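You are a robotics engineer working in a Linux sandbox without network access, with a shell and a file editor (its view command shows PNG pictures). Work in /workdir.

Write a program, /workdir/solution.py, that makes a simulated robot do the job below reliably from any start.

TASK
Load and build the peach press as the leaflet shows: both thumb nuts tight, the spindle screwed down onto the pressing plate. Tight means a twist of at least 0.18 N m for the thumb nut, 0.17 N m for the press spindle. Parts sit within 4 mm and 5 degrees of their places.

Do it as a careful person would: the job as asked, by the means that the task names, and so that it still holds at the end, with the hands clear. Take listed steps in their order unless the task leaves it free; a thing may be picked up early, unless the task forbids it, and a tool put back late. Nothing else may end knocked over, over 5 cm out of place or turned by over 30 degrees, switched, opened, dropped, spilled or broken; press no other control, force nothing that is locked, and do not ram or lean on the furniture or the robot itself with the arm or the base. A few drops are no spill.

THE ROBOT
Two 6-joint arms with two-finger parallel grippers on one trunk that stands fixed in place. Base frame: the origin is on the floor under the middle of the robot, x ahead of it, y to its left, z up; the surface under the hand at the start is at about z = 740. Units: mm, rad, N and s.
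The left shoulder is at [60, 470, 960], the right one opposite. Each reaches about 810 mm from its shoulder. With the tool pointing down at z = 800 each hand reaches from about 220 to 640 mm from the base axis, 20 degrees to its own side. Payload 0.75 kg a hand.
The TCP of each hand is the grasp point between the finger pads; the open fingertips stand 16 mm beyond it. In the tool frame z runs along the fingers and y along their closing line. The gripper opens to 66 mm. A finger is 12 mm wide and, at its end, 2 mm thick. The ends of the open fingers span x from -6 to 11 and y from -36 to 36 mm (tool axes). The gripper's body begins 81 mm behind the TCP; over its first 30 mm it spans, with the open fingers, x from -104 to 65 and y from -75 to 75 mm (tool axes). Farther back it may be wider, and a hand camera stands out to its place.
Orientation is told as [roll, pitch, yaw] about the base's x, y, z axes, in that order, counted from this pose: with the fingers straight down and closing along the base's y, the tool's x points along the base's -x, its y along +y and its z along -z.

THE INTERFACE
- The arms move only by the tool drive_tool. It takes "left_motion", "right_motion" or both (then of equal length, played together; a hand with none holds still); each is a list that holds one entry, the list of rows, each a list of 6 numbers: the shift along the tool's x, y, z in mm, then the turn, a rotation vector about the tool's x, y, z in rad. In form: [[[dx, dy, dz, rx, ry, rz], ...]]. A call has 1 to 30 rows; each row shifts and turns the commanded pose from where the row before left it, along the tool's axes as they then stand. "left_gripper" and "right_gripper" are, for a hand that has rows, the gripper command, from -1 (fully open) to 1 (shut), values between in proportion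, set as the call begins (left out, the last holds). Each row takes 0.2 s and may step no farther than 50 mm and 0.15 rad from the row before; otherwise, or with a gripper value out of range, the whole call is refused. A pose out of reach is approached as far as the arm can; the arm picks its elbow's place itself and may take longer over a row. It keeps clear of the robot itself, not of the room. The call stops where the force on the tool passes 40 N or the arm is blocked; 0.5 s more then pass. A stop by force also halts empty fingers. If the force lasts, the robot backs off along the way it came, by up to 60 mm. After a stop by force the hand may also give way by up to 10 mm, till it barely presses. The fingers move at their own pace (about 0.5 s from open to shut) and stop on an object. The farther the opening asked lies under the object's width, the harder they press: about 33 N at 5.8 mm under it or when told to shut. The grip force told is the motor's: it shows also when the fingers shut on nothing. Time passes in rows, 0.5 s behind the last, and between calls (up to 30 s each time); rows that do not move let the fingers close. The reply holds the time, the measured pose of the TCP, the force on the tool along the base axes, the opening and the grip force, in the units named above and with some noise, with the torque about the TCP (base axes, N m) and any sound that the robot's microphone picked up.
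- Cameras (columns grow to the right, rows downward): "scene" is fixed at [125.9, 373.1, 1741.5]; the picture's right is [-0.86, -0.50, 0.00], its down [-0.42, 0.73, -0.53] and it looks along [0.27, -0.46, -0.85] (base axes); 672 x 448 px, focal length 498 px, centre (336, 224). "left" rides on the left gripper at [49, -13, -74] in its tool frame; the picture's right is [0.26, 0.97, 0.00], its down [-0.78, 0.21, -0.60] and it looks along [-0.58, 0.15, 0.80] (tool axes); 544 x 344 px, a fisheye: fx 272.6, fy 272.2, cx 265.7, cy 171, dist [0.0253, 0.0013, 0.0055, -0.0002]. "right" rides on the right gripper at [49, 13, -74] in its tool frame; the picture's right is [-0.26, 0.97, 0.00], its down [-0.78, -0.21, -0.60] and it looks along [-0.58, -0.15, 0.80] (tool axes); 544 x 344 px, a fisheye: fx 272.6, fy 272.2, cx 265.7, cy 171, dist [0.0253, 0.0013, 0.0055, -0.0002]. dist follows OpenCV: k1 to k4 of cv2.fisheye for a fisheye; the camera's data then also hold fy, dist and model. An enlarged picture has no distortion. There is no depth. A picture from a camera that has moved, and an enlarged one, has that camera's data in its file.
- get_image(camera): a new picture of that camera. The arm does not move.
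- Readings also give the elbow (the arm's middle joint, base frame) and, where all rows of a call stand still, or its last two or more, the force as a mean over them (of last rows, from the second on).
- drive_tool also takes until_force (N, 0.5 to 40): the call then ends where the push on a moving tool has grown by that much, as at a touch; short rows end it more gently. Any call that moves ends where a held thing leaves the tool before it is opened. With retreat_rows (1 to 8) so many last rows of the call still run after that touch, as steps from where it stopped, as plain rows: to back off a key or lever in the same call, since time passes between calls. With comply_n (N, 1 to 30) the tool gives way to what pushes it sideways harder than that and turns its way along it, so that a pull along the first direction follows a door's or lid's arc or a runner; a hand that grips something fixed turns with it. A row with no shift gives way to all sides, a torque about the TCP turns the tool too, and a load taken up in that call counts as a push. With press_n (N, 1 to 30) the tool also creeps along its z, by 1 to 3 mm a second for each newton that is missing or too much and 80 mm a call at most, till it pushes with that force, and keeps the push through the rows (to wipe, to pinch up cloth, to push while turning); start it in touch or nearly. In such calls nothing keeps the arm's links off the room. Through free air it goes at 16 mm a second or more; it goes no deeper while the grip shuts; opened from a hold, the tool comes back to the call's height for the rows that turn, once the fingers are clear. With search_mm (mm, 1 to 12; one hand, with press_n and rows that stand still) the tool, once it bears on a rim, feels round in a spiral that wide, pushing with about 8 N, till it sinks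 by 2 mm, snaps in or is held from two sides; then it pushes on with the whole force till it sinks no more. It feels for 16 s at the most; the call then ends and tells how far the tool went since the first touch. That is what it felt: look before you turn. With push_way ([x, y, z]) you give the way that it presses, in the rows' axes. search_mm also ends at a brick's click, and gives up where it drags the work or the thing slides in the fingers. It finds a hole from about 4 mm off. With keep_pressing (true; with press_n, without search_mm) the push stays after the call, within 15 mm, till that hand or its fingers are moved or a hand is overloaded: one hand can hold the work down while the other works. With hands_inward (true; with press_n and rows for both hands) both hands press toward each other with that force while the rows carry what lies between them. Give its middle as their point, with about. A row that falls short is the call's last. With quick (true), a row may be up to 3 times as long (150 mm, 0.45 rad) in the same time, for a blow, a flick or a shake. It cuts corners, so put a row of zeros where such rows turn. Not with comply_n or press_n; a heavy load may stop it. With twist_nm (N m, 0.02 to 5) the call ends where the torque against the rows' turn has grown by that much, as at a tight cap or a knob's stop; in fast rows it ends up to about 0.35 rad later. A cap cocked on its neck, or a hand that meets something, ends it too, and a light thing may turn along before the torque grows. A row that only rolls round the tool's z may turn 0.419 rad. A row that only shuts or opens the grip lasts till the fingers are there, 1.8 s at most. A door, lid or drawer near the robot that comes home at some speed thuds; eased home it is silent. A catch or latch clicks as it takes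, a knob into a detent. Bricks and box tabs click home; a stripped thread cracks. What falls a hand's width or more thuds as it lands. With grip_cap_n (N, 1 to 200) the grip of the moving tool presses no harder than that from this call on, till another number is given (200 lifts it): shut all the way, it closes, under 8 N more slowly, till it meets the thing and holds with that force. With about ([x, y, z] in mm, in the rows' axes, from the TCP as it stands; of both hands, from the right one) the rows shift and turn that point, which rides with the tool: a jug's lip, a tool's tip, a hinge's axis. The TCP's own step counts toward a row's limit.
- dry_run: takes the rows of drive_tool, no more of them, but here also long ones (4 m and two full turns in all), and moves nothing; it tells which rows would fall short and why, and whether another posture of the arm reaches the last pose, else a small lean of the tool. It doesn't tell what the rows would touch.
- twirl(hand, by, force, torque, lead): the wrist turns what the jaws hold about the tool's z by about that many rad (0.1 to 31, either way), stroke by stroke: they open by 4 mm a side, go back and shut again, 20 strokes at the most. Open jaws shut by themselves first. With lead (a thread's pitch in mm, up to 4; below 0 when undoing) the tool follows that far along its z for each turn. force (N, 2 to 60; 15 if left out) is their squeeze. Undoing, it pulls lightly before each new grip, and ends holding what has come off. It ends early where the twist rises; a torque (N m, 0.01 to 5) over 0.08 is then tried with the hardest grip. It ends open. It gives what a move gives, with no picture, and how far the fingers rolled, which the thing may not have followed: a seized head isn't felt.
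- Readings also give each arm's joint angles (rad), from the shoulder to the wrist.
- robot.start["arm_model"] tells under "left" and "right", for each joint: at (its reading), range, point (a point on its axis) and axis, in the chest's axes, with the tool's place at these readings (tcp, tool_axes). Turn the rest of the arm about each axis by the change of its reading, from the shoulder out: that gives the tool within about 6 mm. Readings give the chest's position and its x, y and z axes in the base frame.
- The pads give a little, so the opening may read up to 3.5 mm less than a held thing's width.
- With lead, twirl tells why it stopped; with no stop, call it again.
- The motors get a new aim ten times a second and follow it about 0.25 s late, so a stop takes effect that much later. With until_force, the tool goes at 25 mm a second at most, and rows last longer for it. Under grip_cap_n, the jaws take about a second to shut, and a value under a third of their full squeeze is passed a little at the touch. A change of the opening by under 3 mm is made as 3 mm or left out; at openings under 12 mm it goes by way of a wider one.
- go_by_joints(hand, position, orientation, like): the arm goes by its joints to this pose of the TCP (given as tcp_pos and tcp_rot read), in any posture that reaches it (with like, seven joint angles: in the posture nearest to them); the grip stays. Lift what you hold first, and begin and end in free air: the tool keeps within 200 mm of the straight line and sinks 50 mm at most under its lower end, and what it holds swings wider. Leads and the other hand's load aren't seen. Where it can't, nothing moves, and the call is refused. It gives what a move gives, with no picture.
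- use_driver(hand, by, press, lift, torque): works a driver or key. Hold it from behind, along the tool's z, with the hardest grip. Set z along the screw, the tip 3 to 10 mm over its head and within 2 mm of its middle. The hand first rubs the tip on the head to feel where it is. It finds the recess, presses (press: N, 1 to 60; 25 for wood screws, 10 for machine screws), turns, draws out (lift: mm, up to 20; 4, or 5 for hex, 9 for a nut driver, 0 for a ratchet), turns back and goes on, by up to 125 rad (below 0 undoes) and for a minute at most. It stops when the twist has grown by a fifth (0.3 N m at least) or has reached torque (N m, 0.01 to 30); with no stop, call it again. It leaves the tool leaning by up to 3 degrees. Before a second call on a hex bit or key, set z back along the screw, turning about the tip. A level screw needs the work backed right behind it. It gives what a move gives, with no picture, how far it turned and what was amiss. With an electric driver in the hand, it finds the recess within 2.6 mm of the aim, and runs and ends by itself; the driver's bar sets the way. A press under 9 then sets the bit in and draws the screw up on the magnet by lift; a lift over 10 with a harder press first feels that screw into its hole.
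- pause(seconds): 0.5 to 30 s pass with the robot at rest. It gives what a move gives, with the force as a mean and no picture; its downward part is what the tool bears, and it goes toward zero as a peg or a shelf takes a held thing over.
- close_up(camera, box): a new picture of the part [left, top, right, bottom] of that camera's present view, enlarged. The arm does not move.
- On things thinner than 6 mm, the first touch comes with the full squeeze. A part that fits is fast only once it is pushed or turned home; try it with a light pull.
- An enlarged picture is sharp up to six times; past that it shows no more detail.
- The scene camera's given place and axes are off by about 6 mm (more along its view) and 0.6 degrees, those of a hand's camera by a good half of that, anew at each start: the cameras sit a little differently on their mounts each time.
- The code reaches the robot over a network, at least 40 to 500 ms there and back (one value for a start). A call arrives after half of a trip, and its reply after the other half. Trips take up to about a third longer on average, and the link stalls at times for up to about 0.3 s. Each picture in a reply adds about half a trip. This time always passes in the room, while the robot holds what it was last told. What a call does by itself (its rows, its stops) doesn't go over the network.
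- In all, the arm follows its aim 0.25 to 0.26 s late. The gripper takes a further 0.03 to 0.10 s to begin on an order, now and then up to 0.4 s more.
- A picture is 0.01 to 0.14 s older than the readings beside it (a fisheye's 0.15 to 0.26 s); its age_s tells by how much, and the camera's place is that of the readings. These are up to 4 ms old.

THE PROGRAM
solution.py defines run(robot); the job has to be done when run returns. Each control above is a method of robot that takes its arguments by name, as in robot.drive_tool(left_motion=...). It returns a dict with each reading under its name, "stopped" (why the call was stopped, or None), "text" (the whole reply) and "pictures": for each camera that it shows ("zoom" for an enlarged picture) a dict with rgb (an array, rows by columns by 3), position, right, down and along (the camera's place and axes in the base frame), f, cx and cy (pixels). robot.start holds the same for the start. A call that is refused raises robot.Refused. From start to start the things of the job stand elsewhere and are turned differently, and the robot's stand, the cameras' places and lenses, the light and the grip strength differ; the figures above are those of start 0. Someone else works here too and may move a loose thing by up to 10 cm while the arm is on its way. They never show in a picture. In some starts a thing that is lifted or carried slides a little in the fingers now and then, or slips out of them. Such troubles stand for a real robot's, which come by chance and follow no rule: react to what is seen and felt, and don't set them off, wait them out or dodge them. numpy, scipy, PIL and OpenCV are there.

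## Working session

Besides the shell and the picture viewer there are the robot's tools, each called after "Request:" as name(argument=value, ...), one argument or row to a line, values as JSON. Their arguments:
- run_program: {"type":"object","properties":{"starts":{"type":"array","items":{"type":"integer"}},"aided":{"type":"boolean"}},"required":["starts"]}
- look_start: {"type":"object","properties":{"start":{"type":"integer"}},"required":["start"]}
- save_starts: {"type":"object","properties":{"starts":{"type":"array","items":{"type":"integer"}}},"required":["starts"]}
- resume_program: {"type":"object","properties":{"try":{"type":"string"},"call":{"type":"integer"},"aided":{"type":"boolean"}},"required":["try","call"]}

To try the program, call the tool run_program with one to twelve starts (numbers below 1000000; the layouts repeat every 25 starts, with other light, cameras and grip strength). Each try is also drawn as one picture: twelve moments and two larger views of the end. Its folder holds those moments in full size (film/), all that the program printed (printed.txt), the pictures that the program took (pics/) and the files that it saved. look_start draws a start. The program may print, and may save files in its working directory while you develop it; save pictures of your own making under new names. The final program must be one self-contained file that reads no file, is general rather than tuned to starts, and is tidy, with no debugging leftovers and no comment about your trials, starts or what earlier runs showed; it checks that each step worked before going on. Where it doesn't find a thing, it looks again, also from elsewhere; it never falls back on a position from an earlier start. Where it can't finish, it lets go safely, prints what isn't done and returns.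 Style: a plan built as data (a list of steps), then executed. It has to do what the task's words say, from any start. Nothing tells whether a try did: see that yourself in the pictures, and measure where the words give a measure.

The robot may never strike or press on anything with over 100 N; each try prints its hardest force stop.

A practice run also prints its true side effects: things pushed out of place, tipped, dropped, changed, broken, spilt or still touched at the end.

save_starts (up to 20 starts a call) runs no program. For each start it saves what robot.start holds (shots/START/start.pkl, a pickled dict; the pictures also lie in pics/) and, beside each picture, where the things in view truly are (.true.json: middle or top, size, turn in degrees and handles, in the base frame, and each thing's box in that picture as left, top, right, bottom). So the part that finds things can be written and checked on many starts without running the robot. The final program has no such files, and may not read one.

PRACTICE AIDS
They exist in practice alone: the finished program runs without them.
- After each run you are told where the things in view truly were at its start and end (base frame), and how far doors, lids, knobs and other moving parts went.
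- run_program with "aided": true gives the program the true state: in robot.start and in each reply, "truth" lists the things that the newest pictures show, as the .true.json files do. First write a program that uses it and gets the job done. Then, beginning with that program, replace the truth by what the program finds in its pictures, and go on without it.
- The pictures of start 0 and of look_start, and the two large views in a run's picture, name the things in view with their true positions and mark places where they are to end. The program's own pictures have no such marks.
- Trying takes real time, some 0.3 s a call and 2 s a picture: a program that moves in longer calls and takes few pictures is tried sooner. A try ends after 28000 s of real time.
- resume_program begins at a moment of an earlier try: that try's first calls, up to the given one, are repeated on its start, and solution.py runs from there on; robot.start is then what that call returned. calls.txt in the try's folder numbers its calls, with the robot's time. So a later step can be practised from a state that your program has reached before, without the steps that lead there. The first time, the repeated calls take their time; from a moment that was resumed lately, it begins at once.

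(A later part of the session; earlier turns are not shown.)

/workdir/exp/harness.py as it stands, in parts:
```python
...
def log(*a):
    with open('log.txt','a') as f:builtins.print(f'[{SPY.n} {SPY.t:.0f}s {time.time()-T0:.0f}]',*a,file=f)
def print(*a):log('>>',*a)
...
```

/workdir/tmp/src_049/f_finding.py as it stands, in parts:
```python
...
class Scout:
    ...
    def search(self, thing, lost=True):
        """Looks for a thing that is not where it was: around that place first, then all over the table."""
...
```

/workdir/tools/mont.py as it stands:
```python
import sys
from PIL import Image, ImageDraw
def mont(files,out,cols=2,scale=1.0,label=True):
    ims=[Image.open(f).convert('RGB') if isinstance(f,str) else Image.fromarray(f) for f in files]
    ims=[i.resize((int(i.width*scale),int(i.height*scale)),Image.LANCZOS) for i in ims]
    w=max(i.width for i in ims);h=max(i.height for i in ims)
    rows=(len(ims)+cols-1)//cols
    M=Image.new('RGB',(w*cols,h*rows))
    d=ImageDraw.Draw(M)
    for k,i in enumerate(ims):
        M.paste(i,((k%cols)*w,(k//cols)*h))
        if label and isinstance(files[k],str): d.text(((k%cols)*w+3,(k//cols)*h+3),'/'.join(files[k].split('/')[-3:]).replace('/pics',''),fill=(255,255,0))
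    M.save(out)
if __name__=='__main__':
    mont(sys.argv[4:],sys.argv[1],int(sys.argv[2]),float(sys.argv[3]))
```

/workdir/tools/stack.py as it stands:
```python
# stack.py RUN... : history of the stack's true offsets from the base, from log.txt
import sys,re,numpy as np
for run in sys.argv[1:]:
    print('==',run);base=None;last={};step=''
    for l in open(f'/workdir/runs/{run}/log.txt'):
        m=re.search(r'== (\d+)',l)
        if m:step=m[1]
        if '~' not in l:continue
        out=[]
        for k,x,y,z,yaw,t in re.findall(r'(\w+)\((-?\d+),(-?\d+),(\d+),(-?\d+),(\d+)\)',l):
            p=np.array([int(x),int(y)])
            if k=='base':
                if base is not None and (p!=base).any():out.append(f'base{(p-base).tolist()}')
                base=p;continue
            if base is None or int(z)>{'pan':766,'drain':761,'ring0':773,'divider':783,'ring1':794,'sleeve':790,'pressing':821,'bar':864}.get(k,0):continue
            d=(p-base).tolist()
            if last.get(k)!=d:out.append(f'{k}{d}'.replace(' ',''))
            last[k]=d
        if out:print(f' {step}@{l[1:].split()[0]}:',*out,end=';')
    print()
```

```bash
cd /workdir && cat src/i_job.py; cat exp/harness.py; cat tools/go.sh tools/build.py tools/dev.py tools/ed.py
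```

```text
# ---------------------------------------------------------------- the job

MOST_MISHAPS = 12


class Job:
    def __init__(self, robot):
        self.arms = [Arm(robot, side) for side in SHOULDERS]
        self.room = Room(self.arms, [Thing(name, shape) for name, shape in THINGS])
        self.named = {thing.name: thing for thing in self.room.things}
        self.base = self.named['press base']
        self.scout, self.press = Scout(self.arms, self.room, self.base), Press(self.base, self.room)
        self.hands = Hands(self.arms, self.room, self.scout)
        self.mishaps = 0

    def look_around(self):
        """Calibrates the arms on the press base and finds everything on the table."""
        for arm in self.arms:
            self.room.park(arm)
        views, stations = [], list(SURVEYS)
        while not self.scout.find(self.base, views, spread=[12, 12, 12, 0.05, 0.05, 0.08]):
            if not stations:
                raise Trouble('the press base is nowhere to be seen')
            views += self.scout.survey(stations.pop(0))
        for arm in self.arms:
            self.scout.calibrate(arm)
        while missing := self.scout.find_all(views):
            if not stations:
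                raise Trouble('not found: ' + ', '.join(thing.name for thing in missing))
            views += self.scout.survey(stations.pop(0))
        for thing in self.room.things:
            self.room.bed(thing)
        self.scout.find_table_edges(views)
        self.room.floor = TABLE

    def place_base(self):
        """Pulls the base to where the arms can work on it, after clearing its way."""
        hauler = Hauler(self.hands, self.base)
        for _ in range(10):
            pull = hauler.next_pull()
            if pull is None:
                return
            post, target, things, arm, wrist = pull
            if things:
                way = [Thing('', BASE, pose) for trail in TRAILS for pose in pulled(self.base.pose, post, target[None], trail)[0]]
                self.careful(things[0], self.hands.set_aside, things[0], keep_clear=way)
            else:
                self.careful(self.base, hauler.pull, post, target, arm, wrist)

    def careful(self, thing, action, *details, **options):
        """Carries out an action with a thing; after a mishap it frees the hands, looks again and gives False."""
        try:
            return action(*details, **options)
        except Trouble as trouble:
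            print(f'{thing.name}: {trouble}')
            self.mishaps += 1
            if self.mishaps > MOST_MISHAPS or isinstance(trouble, Stuck):
                raise
            try:
                for arm in self.arms:
                    self.hands.free(arm)
            except Slipped as slip:
                print(f'{thing.name}: {slip}')
            if isinstance(trouble, OutOfReach):
                self.place_base()
            else:
                self.scout.search(thing)
            return False

    def bring_over(self, arm, seat):
        """Holds the part over its seat and measures both; gives the goal."""
        thing = arm.held
        goal = self.hands.hover(arm, self.press.goal(seat), seat.entry)
        for _ in range(4):
            view = self.hands.measure_load(arm, carry(goal, around(75, 0)))
            if not self.press.measure(view, [thing]):
                self.scout.search(self.base)
                self.room.make_way(arm)
                goal = self.hands.hover(arm, self.press.goal(seat), seat.entry)
                continue
            goal = aligned(self.press.goal(seat), thing.pose, thing.shape)
            above = shift(z=seat.entry + HOVER) @ goal
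            error = step_of(invert(above) @ thing.pose)
            if length(error[:2]) < 5 and length(error[3:]) < 4 * DEG:
                return goal
            arm.straight(above @ invert(arm.in_hand), 8)
        raise Trouble(f'the {thing.name} could not be lined up with its place')

    def is_seated(self, arm, seat):
        thing = seat.thing
        view = arm.look(np.vstack([extent(thing, 8), carry(self.press.goal(seat), around(70, 0))]))
        self.press.measure(view, [thing])
        goal = aligned(self.press.goal(seat), thing.pose, thing.shape)
        seen = refit(view, thing.shape, goal, [2, 2, 1.5, 0.025, 0.025, 0.02], [6, 6, 6, 0.2, 0.2, 0.1], [self.base])
        if seen.near_merit < 0.45:
            thing.fallen = True
            self.scout.search(thing)
            return False
        thing.pose, thing.seen_from = seen.pose, view.eye
        height, sight = (invert(goal) @ seen.pose)[2, 3], unit(thing.middle - view.eye)
        if -6 < height < 3:
            thing.pose = shift(*sight * np.clip(-height / min(sight[2], -0.1), -6, 4)) @ seen.pose
            error = step_of(invert(goal) @ thing.pose)
            if length(error[:2]) < seat.leeway and length(error[3:]) < 3.5 * DEG:
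                return True
        print(f'{thing.name}: it does not sit well, taking it up again')
        seat.leeway = max(seat.leeway, min(seat.leeway + 0.5, 3.2))
        return False

    def try_seat(self, seat):
        thing, grips = seat.thing, GRIPS[seat.thing.shape]
        put_costs = self.hands.put_costs(thing, self.press.goal(seat), seat.entry)
        if not np.isfinite(put_costs).any():
            raise OutOfReach('its place is out of reach')
        if not np.isfinite(self.hands.pick_costs(thing).min(1) + put_costs).any():
            self.hands.set_aside(thing, put_costs)
            return False
        arm = self.hands.pick(thing, put_costs)
        if arm is None:
            return False
        for aside in np.vstack([np.zeros((2, 3)), around(1.2, 0, 4)]):
            goal = self.bring_over(arm, seat)
            if self.hands.lower(arm, shift(*aside) @ goal, seat.entry) < 2:
                break
            print(f'{thing.name}: it does not go down, trying again')
            arm.straight(shift(z=seat.entry + HOVER) @ goal @ invert(arm.in_hand), 8)
        else:
            raise Trouble(f'the {thing.name} does not go into its place')
        self.hands.let_go(arm, grips.release)
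        return self.is_seated(arm, seat)

    def seat_part(self, name, centred_on=(), **place):
        thing = self.named[name]
        seat = Seat(thing, centred_on=[self.named[other] for other in centred_on], **place)
        if not any(self.careful(thing, self.try_seat, seat) for _ in range(12)):
            raise Trouble(f'the {name} could not be put in its place')
        self.press.add(thing)

    def try_screwing(self, thing, thread):
        """Screws a seated part down; tells whether it got tight."""
        self.press.remove(thing)
        try:
            screwing = Screwing(self.hands, self.press, thing, thread)
            twist = screwing.run()
        finally:
            self.press.add(thing)
        if twist < thread.twist:
            raise Trouble(f'the {thing.name} is not tight yet')
        if screwing.left_to_go() > 3.5:
            raise Stuck(f'the {thing.name} is stuck {screwing.left_to_go():.0f} mm over its seat')
        print(f'{thing.name}: tight at {twist:.2f} N m')
        return True

    def screw_part(self, name, thread, **seat):
        thing = self.named[name]
        self.seat_part(name, **seat)
        for _ in range(5):
            if self.careful(self.base, self.try_screwing, thing, thread):
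                return
            if not self.is_on_thread(thing):
                self.press.remove(thing)
                thing.fallen = True
                self.scout.search(thing)
                self.seat_part(name, **seat)
        raise Trouble(f'the {name} does not get tight')

    def is_on_thread(self, thing):
        pose = self.base.pose @ self.press.seated[thing]
        views = (self.scout.look_down_on(arm, pose[:3, 3], 0, 40) for arm in self.scout.nearest_first(pose[:3, 3]))
        view = next(filter(None, views), None)
        return not view or fit(view, thing.shape, pose, [3, 3, 4, 0.02, 0.02, 0]).near_merit > 0.4

    def stand_clear(self):
        for arm in self.arms:
            self.hands.free(arm)
            self.room.park(arm)


THINGS = [('press base', BASE), ('leaflet', LEAFLET), ('cross bar', BAR), ('first peach ring', RING),
          ('second peach ring', RING), ('press spindle', SPINDLE), ('juice pan', PAN), ('drain plate', DRAIN),
          ('divider plate', DIVIDER), ('pressing plate', PRESSER), ('plate board', BOARD), ('fruit dish', DISH),
          ('first thumb nut', NUT), ('second thumb nut', NUT), ('press sleeve', SLEEVE), ('spindle rest', REST)]

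PAN_FLOOR, BAR_TOP = RECESS_FLOOR + 4, POST_TOP + 16
NUT_THREAD = Thread(pitch=1.25, grasp=20, home=BAR_TOP, twist=0.18)
SPINDLE_THREAD = Thread(pitch=1.7, grasp=73, home=PAN_FLOOR + 84, twist=0.17)
PLAN = [
    ('look over the table', Job.look_around, {}),
    ('bring the base within reach', Job.place_base, {}),
    ('juice pan into the base', Job.seat_part, dict(name='juice pan', z=RECESS_FLOOR, entry=5, leeway=2.8)),
    ('drain plate onto the pin', Job.seat_part,
     dict(name='drain plate', z=PAN_FLOOR, centred_on=['juice pan'], entry=7)),
    ('first peach ring', Job.seat_part, dict(name='first peach ring', z=PAN_FLOOR + 8, centred_on=['drain plate'])),
    ('divider plate', Job.seat_part, dict(name='divider plate', z=PAN_FLOOR + 24, centred_on=['drain plate'])),
    ('second peach ring', Job.seat_part, dict(name='second peach ring', z=PAN_FLOOR + 29, centred_on=['drain plate'])),
    ('sleeve over the stack', Job.seat_part,
     dict(name='press sleeve', z=PAN_FLOOR, centred_on=['drain plate', 'divider plate'], entry=45)),
    ('pressing plate into the sleeve', Job.seat_part,
     dict(name='pressing plate', z=PAN_FLOOR + 45, centred_on=['press sleeve'], entry=21, leeway=2.8)),
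    ('cross bar onto the studs', Job.seat_part, dict(name='cross bar', z=POST_TOP, entry=STUD_TOP - POST_TOP, leeway=3)),
    ('first thumb nut, tight', Job.screw_part,
     dict(name='first thumb nut', z=STUD_TOP - 4.5, x=POST_X, entry=4.5, leeway=3, thread=NUT_THREAD)),
    ('second thumb nut, tight', Job.screw_part,
     dict(name='second thumb nut', z=STUD_TOP - 4.5, x=-POST_X, entry=4.5, leeway=3, thread=NUT_THREAD)),
    ('spindle down onto the pressing plate, tight', Job.screw_part,
     dict(name='press spindle', z=BAR_TOP - 21, centred_on=['cross bar'], entry=21, leeway=5,
          thread=SPINDLE_THREAD)),
    ('hands clear', Job.stand_clear, {}),
]


def run(robot):
    job = Job(robot)
    for number, (title, action, details) in enumerate(PLAN):
        try:
            action(job, **details)
        except (Trouble, robot.Refused) as trouble:
            print(f'Stopped: {trouble}. Not done: ' + '; '.join(step[0] for step in PLAN[number:]))
            with suppress(Trouble, robot.Refused):
                job.stand_clear()
            return
# ---- development harness
import pickle,os,time,traceback,sys
np.set_printoptions(precision=1,suppress=True,linewidth=200)
exec(open('/workdir/exp/config.py').read())
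class Spy:
    def __init__(s,r,n0=0): s.r=r;s.n=n0;s.start=r.start;s.Refused=r.Refused;s.truth=[];s.t=0;s.last=None
    def __getattr__(s,k):
        f=getattr(s.r,k)
        def g(**a):
            s.n+=1;r=f(**a);s.t=r.get('t',s.t);s.last=r
            sd=next((x for x in('left','right') if x+'_motion' in a or a.get('hand')==x),None)
            if sd and sd+'_tcp_pos' in r:
                fr=sys._getframe(1);nm=[]
                while fr and len(nm)<5:
                    if fr.f_code.co_name not in('drive','<genexpr>') and fr.f_code.co_name not in nm:nm.append(fr.f_code.co_name)
                    fr=fr.f_back
                with open('trace.txt','a') as ff:builtins.print(s.n,f'{s.t:.0f}',sd[0],'<'.join(nm[:3]),len(a[sd+'_motion'][0]) if sd+'_motion' in a else 'J',np.round(r[sd+'_tcp_pos'],1).tolist(),np.round(np.array(r[sd+'_joint angles'])[[0,1,3,4,5,6]],2).tolist(),'F',np.round(r[sd+'_ft_force']).astype(int).tolist(),'o',r[sd+'_opening'],'STOP' if r.get('stopped') else '',file=ff)
            if k=='close_up':
                t=r.get('truth');s.truth=(t['things'] if isinstance(t,dict) else t) or []
            if r.get('stopped') or any('out of reach' in x for x in r) or k in('twirl',) or 'sound' in r['text'].lower() or 'heard' in r['text'].lower():
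                log('!!',k,[l for l in r['text'].split('\n') if not l.startswith(('left_','right_','chest','t:','left joints','right joints'))])
            return r
        return g
SPY=None;T0=time.time();JOB=None;FITS=[]
import builtins
def log(*a):
    with open('log.txt','a') as f:builtins.print(f'[{SPY.n} {SPY.t:.0f}s {time.time()-T0:.0f}]',*a,file=f)
def print(*a):log('>>',*a)
def shape_name(sh): return next((k for k,v in globals().items() if v is sh and k.isupper()),'PRESS')
_fit=fit
def fit(view,shape,guess,spread,others=()):
    r=_fit(view,shape,guess,spread,others);who=sys._getframe(1).f_code.co_name
    who=sys._getframe(2).f_code.co_name if who=='refit' else who
    if who in('find','<listcomp>','calibrate'):return r
    n=shape_name(shape);d=step_of(invert(guess)@r.pose);m=carry(r.pose,shape.middle[None])[0]
    tr=min(SPY.truth,key=lambda t:length(np.array(t['centre'])-m),default=None)
    log(f'  {who} {n} e{r.edges:.2f} p{r.paint:.2f} s{r.share:.2f} moved',d[:3],d[3:]/DEG,('truth '+str(m-tr['centre'])) if tr and length(m-tr['centre'])<30 else '')
    if not hasattr(view,'im'):view.im=view.rgb.copy();view.n=SPY.n
    k=Sketch(view,shape,r.pose,others)
    for u,w in k.pixels(r.pose,k.edges[:,0]):
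        if abs(u)<2000 and abs(w)<2000:cv2.circle(view.im,(int(u*16),int(w*16)),14,(0,255,255) if n in('PRESS','BASE') else (255,0,255),-1,cv2.LINE_AA,4)
    cv2.imwrite(f'ov{view.n:04d}.jpg',view.im[...,::-1])
    FITS.append(dict(n=SPY.n,who=who,name=n,guess=guess,spread=spread,pose=r.pose,cam=view.pose,tool=view.tool,side=view.arm.side,opening=view.opening,f=view.focal,c=view.centre,mount=view.arm.mount,colour=view.arm.table_colour,png=cv2.imencode('.png',view.rgb)[1],others=[(shape_name(o.shape),o.pose) for o in others],seated={t.name:p for t,p in JOB.press.seated.items()}))
    return r
_settle=Arm.settle
def settle(self,goal,riding=np.eye(4),*a,**k):
    n=SPY.n;ok=_settle(self,goal,riding,*a,**k);now=self.tool()@riding
    if VERBOSE:log('    settle',ok,SPY.n-n,now[:3,3]-goal[:3,3],step_of(now@invert(goal))[3:]/DEG,'F',self.force)
    return ok
Arm.settle=settle
_survey=Scout.survey;VIEWS=[]
def survey(self,st):
    v=_survey(self,st);VIEWS.extend(dict(side=x.arm.side,joints=x.joints,f=x.focal,c=x.centre,png=cv2.imencode('.png',x.rgb)[1]) for x in v);return v
Scout.survey=survey
_grip=Arm.grip
def grip(self,opening,*a,**k):
    _grip(self,opening,*a,**k)
    if opening==0:log('  grip',self.side,self.opening,SPY.last[self.side+'_grasp_force'],'tilt',round((np.pi-lean(self.tool()))/DEG),'q',np.round(self.joints,2).tolist())
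Arm.grip=grip
_look=Arm.look
def look(self,*a):
    n=SPY.n;v=_look(self,*a)
    if JOB.press.seated:watch('look')
    return v
Arm.look=look
_straight=Arm.straight
def straight(self,goal,*a,**k):
    ok=_straight(self,goal,*a,**k)
    if sys._getframe(1).f_code.co_name=='pull':log('    pull',ok,self.tool()[:3,3],goal[:3,3],'F',self.force,self.opening)
    return ok
Arm.straight=straight
WATCH=globals().get('WATCH',False);KNOWN={}
def watch(tag,pic=False):
    if pic:
        t=SPY.get_image(camera='scene').get('truth');t=(t['things'] if isinstance(t,dict) else t) or []
    else:t=SPY.truth
    out=[]
    for x in t:
        if x['name'] in('leaflet','thumb nut','press spindle') or length(np.array(x['centre'][:2])-JOB.base.pose[:2,3])>12:continue
        k=x['name'].split()[-2 if 'plate' in x['name'] else -1]+(str(int(x['centre'][2]>783)) if 'ring' in x['name'] else '');v=(*map(int,x['centre']),int(x['yaw']),x['tilt'])
        if KNOWN.get(k)!=v:out.append(f'{k}{v}'.replace(' ',''))
        KNOWN[k]=v
    if out:log('  ~',tag,*out)
_stroke=Screwing.stroke
def stroke(self):
    watch('before',WATCH);t=_stroke(self);log('  stroke',t,'left',round(self.left_to_go(),1),self.arm.force);watch('after',WATCH);return t
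Screwing.stroke=stroke
_tighten=Screwing.tighten
def tighten(self):
    n=SPY.n;TW.clear();t=_tighten(self);log('  tighten',round(t,2),SPY.n-n,'left',round(self.left_to_go(),1),' '.join(f'{100*a:.0f}/{100*(b-TW[0][1]):.0f}' for a,b in TW));return t
TW=[];_twist=Arm.twist
def twist(self):
    t=_twist(self);TW.append((t,self.joints[5]));return t
Arm.twist=twist
Screwing.tighten=tighten
def state(job,i):
    return dict(i=i,n=SPY.n,arms=[{k:v for k,v in a.__dict__.items() if k not in('robot','held','grips')}|{'held':a.held and a.held.name} for a in job.arms],poses={k:t.pose for k,t in job.named.items()},seated={t.name:p for t,p in job.press.seated.items()},room=(job.room.front,job.room.right,job.room.floor))
def restore(robot,S):
    st=dict(robot.r.start);st['pictures']={a['side']:a['lens'] for a in S['arms']}
    for a in S['arms']:
        for k,v in(('_tcp_pos',[400,0,1000]),('_tcp_rot',[0,0,0]),('_opening',66),('_ft_force',[0]*3),('_ft_torque',[0]*3),('_joint angles',[0]*7)):st.setdefault(a['side']+k,v)
    robot.start=st;job=Job(robot)
    for a,d in zip(job.arms,S['arms']):a.__dict__.update(d);a.held=d['held'] and job.named[d['held']]
    for k,p in S['poses'].items():job.named[k].pose=p
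    for k,p in S['seated'].items():job.named[k].pose=job.base.pose@p;job.press.add(job.named[k])
    job.room.front,job.room.right,job.room.floor=S['room'];return job
def run(robot):
    global SPY,JOB
    SPY=Spy(robot);first=0
    if RESUME:
        S=pickle.load(open(f'/workdir/runs/{RESUME[0]}/state{RESUME[1]}.pkl','rb'));SPY.n=S['n'];job=restore(SPY,S);first=S['i']
    else:job=Job(SPY)
    JOB=job
    try:
        for i,(title,action,details) in list(enumerate(PLAN))[first:LAST]:
            log('==',i,title);action(job,**details);pickle.dump(state(job,i+1),open(f'state{i+1}.pkl','wb'))
            if i==0:
                pickle.dump(VIEWS,open('survey.pkl','wb'));log('found','; '.join(f'{k} {t.middle.round().astype(int).tolist()}' for k,t in job.named.items()),job.room.front,job.room.right)
        log('== end')
        if EXTRA:exec(open(EXTRA).read(),dict(globals(),job=job,robot=SPY))
    except Exception as e:pickle.dump(state(job,-1),open('state99.pkl','wb'));log(''.join(l+'\n' for l in traceback.format_exc().split('\n') if 'File' in l or l[:1]!=' ')[-600:]);builtins.print('FAILED',i,repr(e)[:150])
    pickle.dump(FITS,open('fits.pkl','wb'));pickle.dump(VIEWS,open('survey.pkl','wb'))
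#!/bin/bash
# go.sh [run i [last [extra [verbose]]]]
cd /workdir
if [ -n "$1" ] && [ "$1" != - ]; then R="('$1',$2)"; python -c "import pickle;print('resume call',pickle.load(open('runs/$1/state$2.pkl','rb'))['n'])"; else R=None; fi
X=None; [ -n "$4" ] && [ "$4" != - ] && X="'/workdir/$4'"
echo "RESUME=$R;LAST=${3:-None};EXTRA=$X;VERBOSE=${5:-True}" > exp/config.py; [ -f exp/more.py ] && cat exp/more.py >> exp/config.py
python tools/build.py exp/harness.py && python -c "import solution"
import sys,glob,re
def source(extra=()):
    R=lambda f:open('/workdir/src/'+f).read()
    files=sorted(f.split('/')[-1] for f in glob.glob('/workdir/src/*.py'))
    s=''.join(R(f) for f in files if f not in('b_parts.py','c_colours.py'))
    s=s.replace('#SHAPES\n',R('b_parts.py')).replace('#COLOURS\n',R('c_colours.py'))
    s=re.sub(r'\n{4,}','\n\n\n',s).rstrip('\n')+'\n'
    return s+''.join('\n\n'+open(f).read() for f in extra)
if __name__=='__main__':
    s=source(sys.argv[1:]);compile(s,'solution.py','exec');open('/workdir/solution.py','w').write(s)
import sys,glob,pickle,time,types
sys.path.insert(0,'/workdir/tools')
from build import source
from mont import mont
open('/workdir/tmp/lib.py','w').write(source());sys.path.insert(0,'/workdir/tmp')
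from lib import *
np.set_printoptions(precision=2,suppress=True,linewidth=200)
DATA={int(f.split('start')[1].split('/')[0]):f for f in sorted(glob.glob('/workdir/runs/01[34]*/data.pkl'))}
def load(s,cal=True):
    D=pickle.load(open(DATA[s],'rb'));st=dict(D['start']);st['pictures']=D['lens'];st.setdefault('left_joint angles',[0]*7);st.setdefault('right_joint angles',[0]*7);rb=types.SimpleNamespace(start=st)
    arms={k:Arm(rb,k) for k in SHOULDERS};V=[]
    for sh in D['shots'][1:]:
        p=dict(sh['pic']);p['rgb']=cv2.imdecode(p['png'],1);a=arms[sh['side']];a.opening=sh['opening'];a.joints=arm_joints(a.given_root,camera_pose(p)@invert(a.given_mount));v=View(p,a);v.tag=sh['tag'];v.info=sh;V.append(v)
    for a in arms.values():
        a.table_colour=table_colour([v for v in V if v.arm is a and v.tag=='survey'])
    if cal:
        C=pickle.load(open(f'/workdir/tmp/cal{s}.pkl','rb'))
        for k,a in arms.items():a.correct(C[k]);a.mount_doubt=1.
        D['base']=C['base']
    return D,arms,V
def truth(D,name): return [t for t in D['truth'] if t['name']==name]
def tpose(t): return shift(*t['centre'][:2],TABLE)@turn('z',t['yaw']*DEG)
def draw(v,shape,pose,s=1,others=(),im=None,col=(255,0,255)):
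    if im is None: im=cv2.resize(v.rgb,None,fx=s,fy=s,interpolation=cv2.INTER_CUBIC)
    k=Sketch(v,shape,pose,others)
    for u,w in k.pixels(pose,k.edges[:,0]):
        if abs(u)<2000 and abs(w)<2000: cv2.circle(im,(int(((u+.5)*s-.5)*16),int(((w+.5)*s-.5)*16)),18,col,-1,cv2.LINE_AA,4)
    return im
NAMES={'press base':BASE,'juice pan':PAN,'drain plate':DRAIN,'peach ring':RING,'divider plate':DIVIDER,'press sleeve':SLEEVE,'pressing plate':PRESSER,'cross bar':BAR,'thumb nut':NUT,'press spindle':SPINDLE,'fruit dish':DISH,'plate board':BOARD,'spindle rest':REST,'leaflet':LEAFLET}
def job_at(run,i):
    S=pickle.load(open(f'/workdir/runs/{run}/state{i}.pkl','rb'));st={'pictures':{a['side']:a['lens'] for a in S['arms']}}
    for a in S['arms']:
        for k,v in(('_tcp_pos',[400,0,1000]),('_tcp_rot',[0,0,0]),('_opening',66),('_ft_force',[0]*3),('_ft_torque',[0]*3),('_joint angles',[0]*7)):st[a['side']+k]=v
    job=Job(types.SimpleNamespace(start=st))
    for a,d in zip(job.arms,S['arms']):a.__dict__.update(d);a.held=d['held'] and job.named[d['held']]
    for k,p in S['poses'].items():job.named[k].pose=p
    for k,p in S['seated'].items():job.named[k].pose=job.base.pose@p;job.press.add(job.named[k])
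    job.room.front,job.room.right,job.room.floor=S['room'];return job
def fit_view(F):
    a=types.SimpleNamespace(opening=F['opening'],joints=None,tool=lambda j=None:F['tool'],mount=F['mount'],mount_doubt=1.2,table_colour=F['colour'],side=F['side'])
    return View(dict(rgb=cv2.imdecode(F['png'],1),f=F['f'],cx=F['c'][0],cy=F['c'][1]),a)
def fits(run): return pickle.load(open(f'/workdir/runs/{run}/fits.pkl','rb'))
def sub(f,a,b,n=1):
    f='/workdir/'+f;s=open(f).read(); assert a in s,(f,a); assert n==0 or s.count(a)==1,('ambiguous',f,a); open(f,'w').write(s.replace(a,b))
def cut(f,a,b,new):
    f='/workdir/'+f;s=open(f).read();i=s.index(a);j=s.index(b,i) if b else len(s);open(f,'w').write(s[:i]+new+s[j:])
```

```bash
cd /workdir && ls runs | tail -20 && grep -v "torque grew" runs/049_start19/log.txt | awk '/== 10/{f=1} f' | cut -c1-220 | head -60
```

```text
047_start11
047_start12
047_start13
047_start14
048_start11
048_start12
048_start13
048_start14
048_start15
048_start16
048_start17
048_start19
049_start11
049_start12
049_start13
049_start14
049_start15
049_start16
049_start17
049_start19
[563 982s 864] == 10 first thumb nut, tight
[568 995s 873]   recheck NUT e0.73 p1.00 s1.00 moved [-0.1  0.7  0.2] [-0.  0. -0.] truth [ 3.4 -6.7  0.7]
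[579 1011s 882]   grip right 28.6 32.9 tilt 43 q [0.64, 0.75, 1.71, -0.75, 1.16, 2.49]
[580 1014s 884] !! drive_tool ['stopped in row 6 (right hand): the held thing left the tool; the commanded pose is now the measured one']
[580 1014s 884] >> first thumb nut: the first thumb nut slipped out of the fingers
[582 1016s 886] >> first thumb nut: looking for it again
[590 1031s 897]   examine NUT e0.65 p1.00 s1.00 moved [2.  0.7 0.1] [ 1.3 -6.6 -0. ] truth [ 4.8 -6.2  0.5]
[590 1031s 897]   examine NUT e0.71 p1.00 s1.00 moved [7.5 2.7 2.1] [ 1.   0.4 -0. ] truth [ 3.4 -6.2  2.6]
[590 1031s 897]   examine NUT e0.53 p1.00 s1.00 moved [-0.6 -5.6  2.7] [-20.1   1.6  -0.2] truth [ 5.5 -8.1  4.1]
[590 1031s 898]   examine NUT e0.62 p1.00 s1.00 moved [-0.4 -5.  -0.2] [-19.   -0.5   0.3] truth [ 6.6 -6.3  2.3]
[590 1031s 898]   examine NUT e0.19 p0.75 s1.00 moved [-0.1 -2.7  0.4] [-2.3  2.2 -2.6] truth [ -2.1 -16.2   4.6]
[590 1031s 898]   examine NUT e0.26 p0.88 s1.00 moved [-1.4  5.4  5. ] [13.7  3.4 -0.3] truth [ 0.6 -7.1 10.3]
[590 1031s 898]   examine NUT e0.48 p1.00 s1.00 moved [-1.1 -0.4 -0.2] [-0.3  3.9 -0. ] truth [ 5.3 -6.3  0.7]
[590 1031s 898]   examine NUT e0.47 p1.00 s1.00 moved [ 6.9 -2.2 -4.1] [ 1.1 -4.2 -0. ] truth [ 4.1 -6.3  4.6]
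[590 1031s 898]   examine NUT e0.71 p1.00 s1.00 moved [-0.3  0.7  1.9] [ 0.9  0.  -0.2] truth [ 3.5 -6.2  2.2]
[595 1042s 906]   recheck NUT e0.79 p1.00 s1.00 moved [-0.8 -0.2  0.4] [ 0.1  0.1 -0.9] truth [ 3.  -6.4  0.9]
[605 1056s 914]   grip right 27.8 32.7 tilt 43 q [0.64, 0.75, 1.72, -0.76, 1.15, 2.5]
[609 1066s 925]   measure_load NUT e0.72 p0.01 s0.62 moved [ 0.4 -0.1 -0.8] [-0.1 -0.2 -0. ] truth [10.7 -3.4 -1. ]
[609 1066s 925]   measure_load NUT e0.48 p0.80 s0.80 moved [-2.8  7.6 -5.4] [20.9 -5.7  0. ] truth [ 8.7 -9.3 -6.2]
[609 1066s 926]   measure PRESS e0.71 p0.33 s0.51 moved [ 0.5  0.7 -0.2] [0.3 0.1 1. ] truth [ 8.8 -6.2  0.3]
[621 1082s 964] >> first thumb nut: it does not go down, trying again
[625 1087s 974]   measure_load NUT e0.29 p0.45 s0.66 moved [ 2.3  1.  -0.8] [-2.6  1.  -0. ] truth [ 8.5 -1.8 -1.7]
[625 1087s 974]   measure_load NUT e0.47 p0.96 s0.77 moved [-4.7  3.8 -5.9] [20.1 -5.7  0.2] truth [13.  -8.4 -7.3]
[625 1087s 975]   measure PRESS e0.72 p0.33 s0.51 moved [ 0.5 -0.5 -0.5] [ 0.3  0.1 -0. ] truth [ 9.  -5.5  0. ]
[629 1096s 984]   measure_load NUT e0.50 p1.00 s0.78 moved [1.1 0.2 0.2] [ 0.7  0.9 -0. ] truth [13.7 -7.3 -6. ]
[629 1096s 984]   measure_load NUT e0.47 p0.90 s0.80 moved [ 1.4 -3.7  1.3] [-1.4  6.5  0. ] truth [16.2 -4.3 -5.1]
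[629 1096s 985]   measure PRESS e0.67 p0.40 s0.35 moved [-0.   0.1  0.1] [-0.   0.2 -0. ] truth [ 8.5 -5.6  0.6]
[640 1112s 1002] !! drive_tool ['heard: thud']
[641 1114s 1003] !! drive_tool ['heard: thud, thud, thud, thud']
[644 1117s 1006]   measure PRESS e0.68 p0.50 s0.24 moved [-0.3 -0.1  0.3] [0.  0.1 0.9] truth [ 8.8 -5.8  0.8]
[644 1117s 1007]   is_seated NUT e0.25 p0.00 s1.00 moved [4.8 0.6 0.7] [ 0.9 -0.2  0. ] 
[644 1117s 1007]   is_seated NUT e0.62 p0.00 s1.00 moved [12.8  6.7  0.6] [11.1 -7.7  0. ] 
[644 1117s 1007] >> first thumb nut: it does not sit well, taking it up again
[649 1130s 1015]   recheck NUT e0.20 p0.00 s1.00 moved [-7.7 -1.6  2.3] [2.8 1.7 6. ] 
[649 1130s 1015]   recheck NUT e0.21 p0.00 s1.00 moved [-8.8 -0.2  1. ] [7.8 2.8 4.9] 
[649 1130s 1015] >> first thumb nut: looking for it again
[658 1148s 1031]   examine NUT e0.16 p1.00 s1.00 moved [ 0.3  3.1 -2.4] [10.   0.2  2.5] truth [ 5.6 -0.1 13.9]
[658 1148s 1031]   examine NUT e0.19 p0.20 s1.00 moved [-2.3  2.9  0.2] [ 1.1 -2.6 -0.1] 
[658 1148s 1031]   examine NUT e0.27 p0.88 s1.00 moved [-0.4 -0.2 -2.2] [9.8 5.6 0.3] truth [ 9.1 -8.2 17.4]
[658 1148s 1032]   examine NUT e0.21 p0.93 s1.00 moved [-2.7 -4.3  2.3] [-12.4   1.9  -0. ] truth [ 3.4  0.7 20.1]
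[658 1148s 1032]   examine NUT e0.33 p0.60 s1.00 moved [-2.8  0.4 -0.3] [-1.4  5.6 -0. ] 
[658 1148s 1032]   examine NUT e0.20 p0.57 s0.78 moved [ 1.1  0.3 -0.1] [-2.3  4.3  0. ] 
[658 1148s 1032]   examine NUT e0.18 p1.00 s0.92 moved [ 0.9 -0.4 -0.4] [-5.6  5.6 -0.1] truth [ 8.9 -6.2 16.9]
[658 1148s 1032]   examine NUT e0.14 p0.30 s1.00 moved [-0.1  3.5 -2.4] [ 5.5  1.3 -0.1] 
[658 1148s 1033]   examine NUT e0.17 p0.62 s1.00 moved [-0.4 -0.9 -4.6] [ 1.  -0.8  1.4] truth [ 8.4 -4.7 24.3]
[743 1297s 1141] >> first thumb nut: the first thumb nut is nowhere to be seen
[745 1305s 1145] >> first thumb nut: looking for it again
[754 1322s 1159]   examine NUT e0.25 p1.00 s0.86 moved [-1.   4.3 -3.9] [ 8.1 -2.  -2. ] truth [ 7.2 -0.7  6.4]
[754 1322s 1160]   examine NUT e0.13 p0.20 s1.00 moved [-3.3  4.5 -0.5] [-1.6  0.   0.1] 
[754 1322s 1160]   examine NUT e0.25 p1.00 s1.00 moved [ 0.7  2.  -2.5] [-0.1 -2.2 -2.2] truth [10.3 -8.4 13.7]
[754 1322s 1160]   examine NUT e0.17 p1.00 s1.00 moved [0.  0.8 1.7] [ 1.   0.9 -0.1] truth [ 4.5 -7.1 15.9]
[754 1322s 1161]   examine NUT e0.32 p0.70 s0.99 moved [ 2.7 -2.9  0.2] [-1.7 -4.5 -0. ] 
[754 1322s 1161]   examine NUT e0.31 p0.80 s1.00 moved [ 2.4  1.2 -1.2] [15.  -0.  -0.1] 
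[754 1322s 1161]   examine NUT e0.25 p0.50 s0.85 moved [-1.1  2.2  1.6] [-1.2  1.2 -1. ] truth [ 9.6 -6.1  8.8]
[754 1322s 1162]   examine NUT e0.15 p0.20 s1.00 moved [ 1.4  2.9 -3.3] [-2.2  0.7 -0.5] 
[754 1322s 1162]   examine NUT e0.26 p1.00 s1.00 moved [ 5.5 -4.3  5.1] [4.1 1.2 0.2] truth [ 4.4  2.4 18.8]
[846 1492s 1277]   confirm NUT e0.30 p1.00 s0.94 moved [-0.5  0.4 -0.2] [-0. -0.  0.] truth [  0.1 -13.    4.6]
[849 1496s 1280]   confirm NUT e0.18 p0.88 s0.94 moved [ 0.2  1.9 -1.6] [-0. -0.  0.] truth [ -1.9 -13.8   4.5]
[849 1496s 1280] e 2193, in try_seat
  File "solution.py", line 1717, in pick
```

```bash
cd /workdir && awk '$1>=604 && $1<=642' runs/049_start19/trace.txt | cut -c1-170; python tools/mont.py tmp/m.png 3 0.9 runs/049_start19/ov0609.jpg runs/049_start19/ov0625.jpg runs/049_start19/ov0629.jpg
```

```text
604 1055 r settle<grasp<pick 1 [442.7, -342.7, 759.3] [0.64, 0.75, 1.72, -0.76, 1.16, 2.5] F [-4, -2, 1] o 45.9 
605 1056 r grip<grasp<pick 1 [443.2, -342.6, 759.2] [0.64, 0.75, 1.72, -0.76, 1.15, 2.5] F [-1, 0, 1] o 27.8 
606 1058 r follow<straight<pick 5 [441.3, -343.3, 781.8] [0.64, 0.69, 1.73, -0.74, 1.19, 2.45] F [7, 4, -7] o 27.3 
607 1064 r follow<travel<hover 25 [308.9, 173.8, 916.1] [1.29, 0.9, 0.8, -0.44, 0.82, 0.73] F [-4, -15, -2] o 27.3 
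610 1069 r follow<straight<lower 3 [307.0, 172.4, 901.7] [1.3, 0.9, 0.84, -0.46, 0.79, 0.76] F [1, 4, 2] o 27.3 
611 1070 r settle<lower<try_seat 1 [305.1, 173.8, 900.6] [1.3, 0.9, 0.84, -0.46, 0.78, 0.76] F [4, 10, 0] o 27.3 
612 1071 r settle<lower<try_seat 1 [305.3, 175.0, 902.4] [1.3, 0.9, 0.84, -0.46, 0.78, 0.76] F [-3, -10, -2] o 27.3 
613 1072 r settle<lower<try_seat 1 [305.6, 175.0, 903.0] [1.3, 0.9, 0.84, -0.46, 0.78, 0.76] F [1, 0, 0] o 27.3 
614 1074 r settle<lower<try_seat 1 [305.6, 175.5, 903.3] [1.3, 0.9, 0.84, -0.46, 0.77, 0.76] F [-1, -2, 0] o 27.3 
615 1075 r settle<lower<try_seat 1 [305.8, 175.1, 898.8] [1.3, 0.9, 0.86, -0.47, 0.76, 0.77] F [3, 10, 5] o 27.3 
616 1076 r settle<lower<try_seat 1 [306.0, 175.3, 898.8] [1.29, 0.9, 0.86, -0.46, 0.75, 0.75] F [-1, -2, 4] o 27.3 
617 1077 r settle<lower<try_seat 1 [306.2, 175.5, 898.9] [1.29, 0.9, 0.86, -0.44, 0.74, 0.73] F [0, 1, 3] o 27.3 
618 1078 r settle<lower<try_seat 1 [306.1, 175.3, 899.0] [1.29, 0.89, 0.86, -0.43, 0.74, 0.73] F [-1, -2, 0] o 27.3 
619 1079 r settle<lower<try_seat 1 [306.0, 175.3, 898.9] [1.29, 0.89, 0.86, -0.43, 0.74, 0.71] F [-2, -4, 2] o 27.3 
620 1080 r settle<lower<try_seat 1 [306.1, 175.3, 898.9] [1.29, 0.89, 0.86, -0.44, 0.74, 0.72] F [2, 11, 6] o 27.3 
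621 1082 r settle<lower<try_seat 1 [306.1, 175.1, 898.9] [1.29, 0.89, 0.88, -0.44, 0.73, 0.72] F [3, 15, 6] o 27.3 
622 1084 r follow<straight<try_seat 8 [304.5, 174.3, 919.7] [1.3, 0.89, 0.8, -0.44, 0.83, 0.74] F [-4, -16, -1] o 27.3 
623 1086 r follow<travel<hover 2 [303.9, 175.4, 917.3] [1.3, 0.89, 0.81, -0.43, 0.82, 0.71] F [2, 13, 0] o 27.3 
626 1093 r follow<straight<bring_over 17 [298.9, 176.8, 914.7] [1.38, 0.85, 1.07, -1.16, 0.65, 1.29] F [2, 6, 0] o 27.3 
630 1100 r follow<straight<lower 3 [299.3, 176.5, 909.0] [1.38, 0.85, 1.1, -1.25, 0.62, 1.4] F [0, 2, 3] o 27.3 
631 1101 r settle<lower<try_seat 1 [298.2, 176.5, 905.4] [1.38, 0.85, 1.11, -1.25, 0.61, 1.39] F [0, 9, 0] o 27.3 
632 1102 r settle<lower<try_seat 1 [299.4, 175.5, 903.4] [1.37, 0.85, 1.11, -1.25, 0.61, 1.39] F [0, 1, -1] o 27.3 
633 1103 r settle<lower<try_seat 1 [299.8, 175.4, 903.3] [1.37, 0.85, 1.11, -1.25, 0.61, 1.39] F [-1, -5, -2] o 27.3 
634 1104 r settle<lower<try_seat 1 [299.6, 176.0, 904.1] [1.37, 0.85, 1.11, -1.24, 0.61, 1.38] F [-1, -8, -1] o 27.3 
635 1105 r settle<lower<try_seat 1 [300.1, 177.2, 906.5] [1.37, 0.85, 1.11, -1.26, 0.6, 1.39] F [-2, -2, 1] o 27.3 
636 1106 r settle<lower<try_seat 1 [300.1, 177.1, 905.1] [1.37, 0.85, 1.12, -1.28, 0.6, 1.42] F [0, 5, 0] o 27.3 
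637 1108 r settle<lower<try_seat 1 [299.6, 175.8, 902.1] [1.37, 0.85, 1.12, -1.26, 0.6, 1.4] F [-1, 2, -1] o 27.3 
638 1109 r settle<lower<try_seat 1 [298.6, 176.3, 898.9] [1.37, 0.85, 1.13, -1.27, 0.58, 1.4] F [0, 7, -1] o 27.3 
639 1110 r settle<lower<try_seat 1 [299.1, 175.9, 897.9] [1.37, 0.85, 1.13, -1.26, 0.58, 1.4] F [2, 6, -2] o 27.3 
640 1112 r grip<let_go<try_seat 1 [298.5, 175.2, 896.5] [1.37, 0.85, 1.13, -1.25, 0.58, 1.38] F [-2, -3, 0] o 40.2 
641 1114 r follow<straight<let_go 9 [267.3, 147.1, 921.0] [1.42, 0.7, 1.33, -1.31, 0.61, 1.48] F [3, 11, -3] o 40.2 
642 1116 r grip<let_go<try_seat 1 [267.6, 146.0, 920.3] [1.42, 0.7, 1.34, -1.33, 0.61, 1.5] F [3, 12, -4] o 65.9 
```

View /workdir/tmp/m.png

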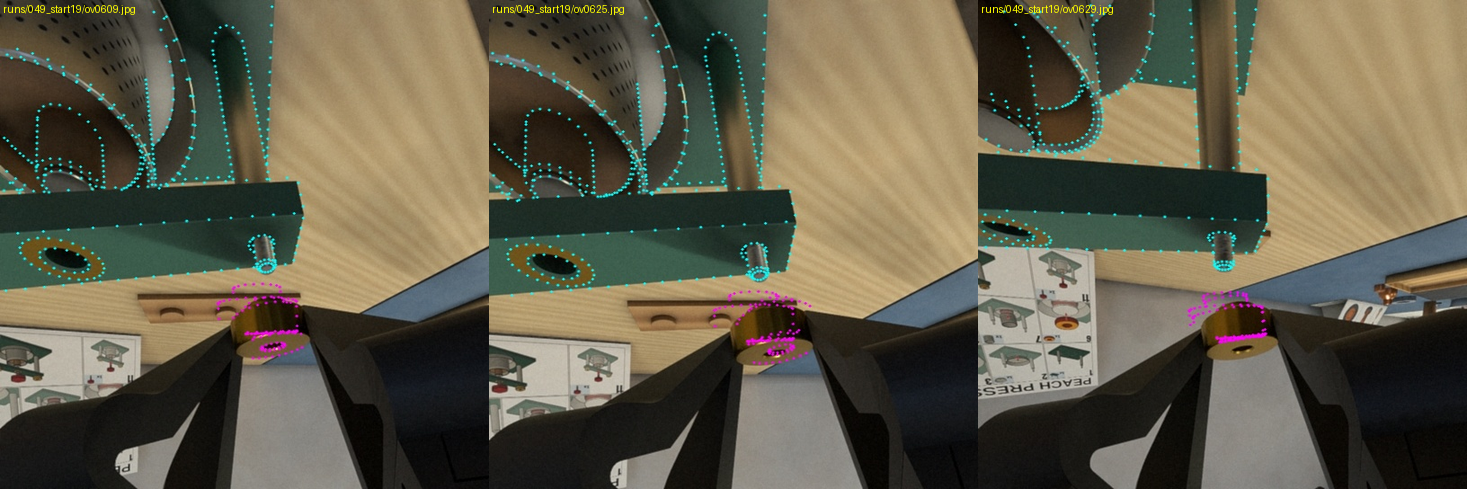

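```bash
cd /workdir && cat > tmp/st1.py <<'EOF'
import glob,re,collections,numpy as np
S=collections.defaultdict(list)
for f in sorted(glob.glob('runs/04[4-9]_*/log.txt')):
    tilt=None;step=None;ev=[]
    last=None
    for l in open(f):
        m=re.search(r'grip (\w+) ([\d.]+) [\d.]+ tilt (\d+)',l)
        if m and 'nut' in (step or '') and int(m[3])>1: ev.append(f'{m[1][0]}{m[3]}/{m[2]}')
        if '== ' in l:
            if ev and 'nut' in step: print(f[5:16],step[:14],*ev)
            step=l.split('== ')[1].strip();ev=[]
        if '>>' in l and 'nut' in (step or '') and 'tight at' not in l: ev.append('['+l.split(': ')[-1].strip()[:18]+']')
        m=re.search(r'\[(\d+) .*measure_load (\w+) e([\d.]+) p([\d.]+) s([\d.]+)',l)
        if m:
            if last!=m[1]:S[m[2]].append((float(m[3]),float(m[4]),float(m[5])))
            last=m[1]
for k,v in S.items():
    v=np.array(v);print(k,len(v),'e',np.percentile(v[:,0],[0,5,25,50,100]).round(2),'p',np.percentile(v[:,1],[0,10,50]).round(2),'s',np.percentile(v[:,2],[0,10,50]).round(2))
EOF
python tmp/st1.py; python tools/stack.py 049_start12 049_start15 2>&1 | cut -c1-200 | head -50
```

```text
045_start2/ 10 first thumb r11/27.4
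045_start2/ 11 second thum r12/28.1
046_start1/ 10 first thumb r35/28.9
046_start3/ 11 second thum r25/27.4 [it does not go dow]
046_start4/ 10 first thumb r12/27.3
046_start5/ 11 second thum r35/27.0
046_start6/ 10 first thumb [it does not go dow]
046_start6/ 11 second thum r34/28.2
046_start7/ 10 first thumb r35/27.0 [the first thumb nu] [looking for it aga] [the first thumb nu] [looking for it aga]
046_start7/ 11 second thum r12/27.0
049_start11 11 second thum r12/26.9
049_start12 10 first thumb r25/28.8
049_start12 11 second thum r35/28.5
049_start13 10 first thumb r12/29.0
049_start14 10 first thumb r11/29.0
049_start14 11 second thum r12/27.1
049_start15 10 first thumb r12/28.9
049_start16 11 second thum l34/27.4
BAR 32 e [0.7  0.75 0.81 0.84 0.91] p [0.42 0.87 0.99] s [0.51 0.53 0.62]
PAN 51 e [0.16 0.58 0.64 0.66 0.77] p [0.79 0.89 0.97] s [0.57 0.6  0.65]
DRAIN 28 e [0.75 0.78 0.85 0.88 0.97] p [0.39 0.64 0.94] s [0.72 0.82 0.86]
RING 43 e [0.26 0.7  0.8  0.83 0.92] p [0.4  0.66 0.84] s [0.75 0.8  0.82]
DIVIDER 19 e [0.69 0.72 0.75 0.8  0.92] p [0.02 0.37 0.84] s [0.65 0.68 0.77]
SLEEVE 32 e [0.78 0.8  0.83 0.89 0.94] p [1. 1. 1.] s [0.39 0.44 0.5 ]
PRESSER 25 e [0.76 0.77 0.8  0.82 0.95] p [0.12 0.3  0.57] s [0.47 0.47 0.72]
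NUT 73 e [0.29 0.45 0.72 0.79 0.9 ] p [0.   0.01 0.8 ] s [0.59 0.61 0.66]
SPINDLE 38 e [0.47 0.52 0.65 0.78 0.91] p [0.07 0.58 0.91] s [0.61 0.67 0.72]
== 049_start12
 3@124: pan[1,-1]; 3@154: pan[0,0] drain[-1,1]; 4@176: ring1[-1,1]; 4@187: ring0[-1,-1]; 5@231: divider[-1,1]; 6@266: ring1[-3,0]; 7@328: drain[-1,0] sleeve[-2,-2] ring0[-2,-1] divider[-3,0] ring1[-4,
== 049_start15
 3@157: pan[-1,0]; 3@187: drain[0,1]; 4@211: ring1[0,-1]; 4@221: ring0[-2,0]; 5@265: divider[-1,0]; 6@305: ring1[0,1]; 7@358: sleeve[-1,2] divider[0,0] ring0[-1,0]; 8@409: drain[-1,1] sleeve[-2,2] div
```

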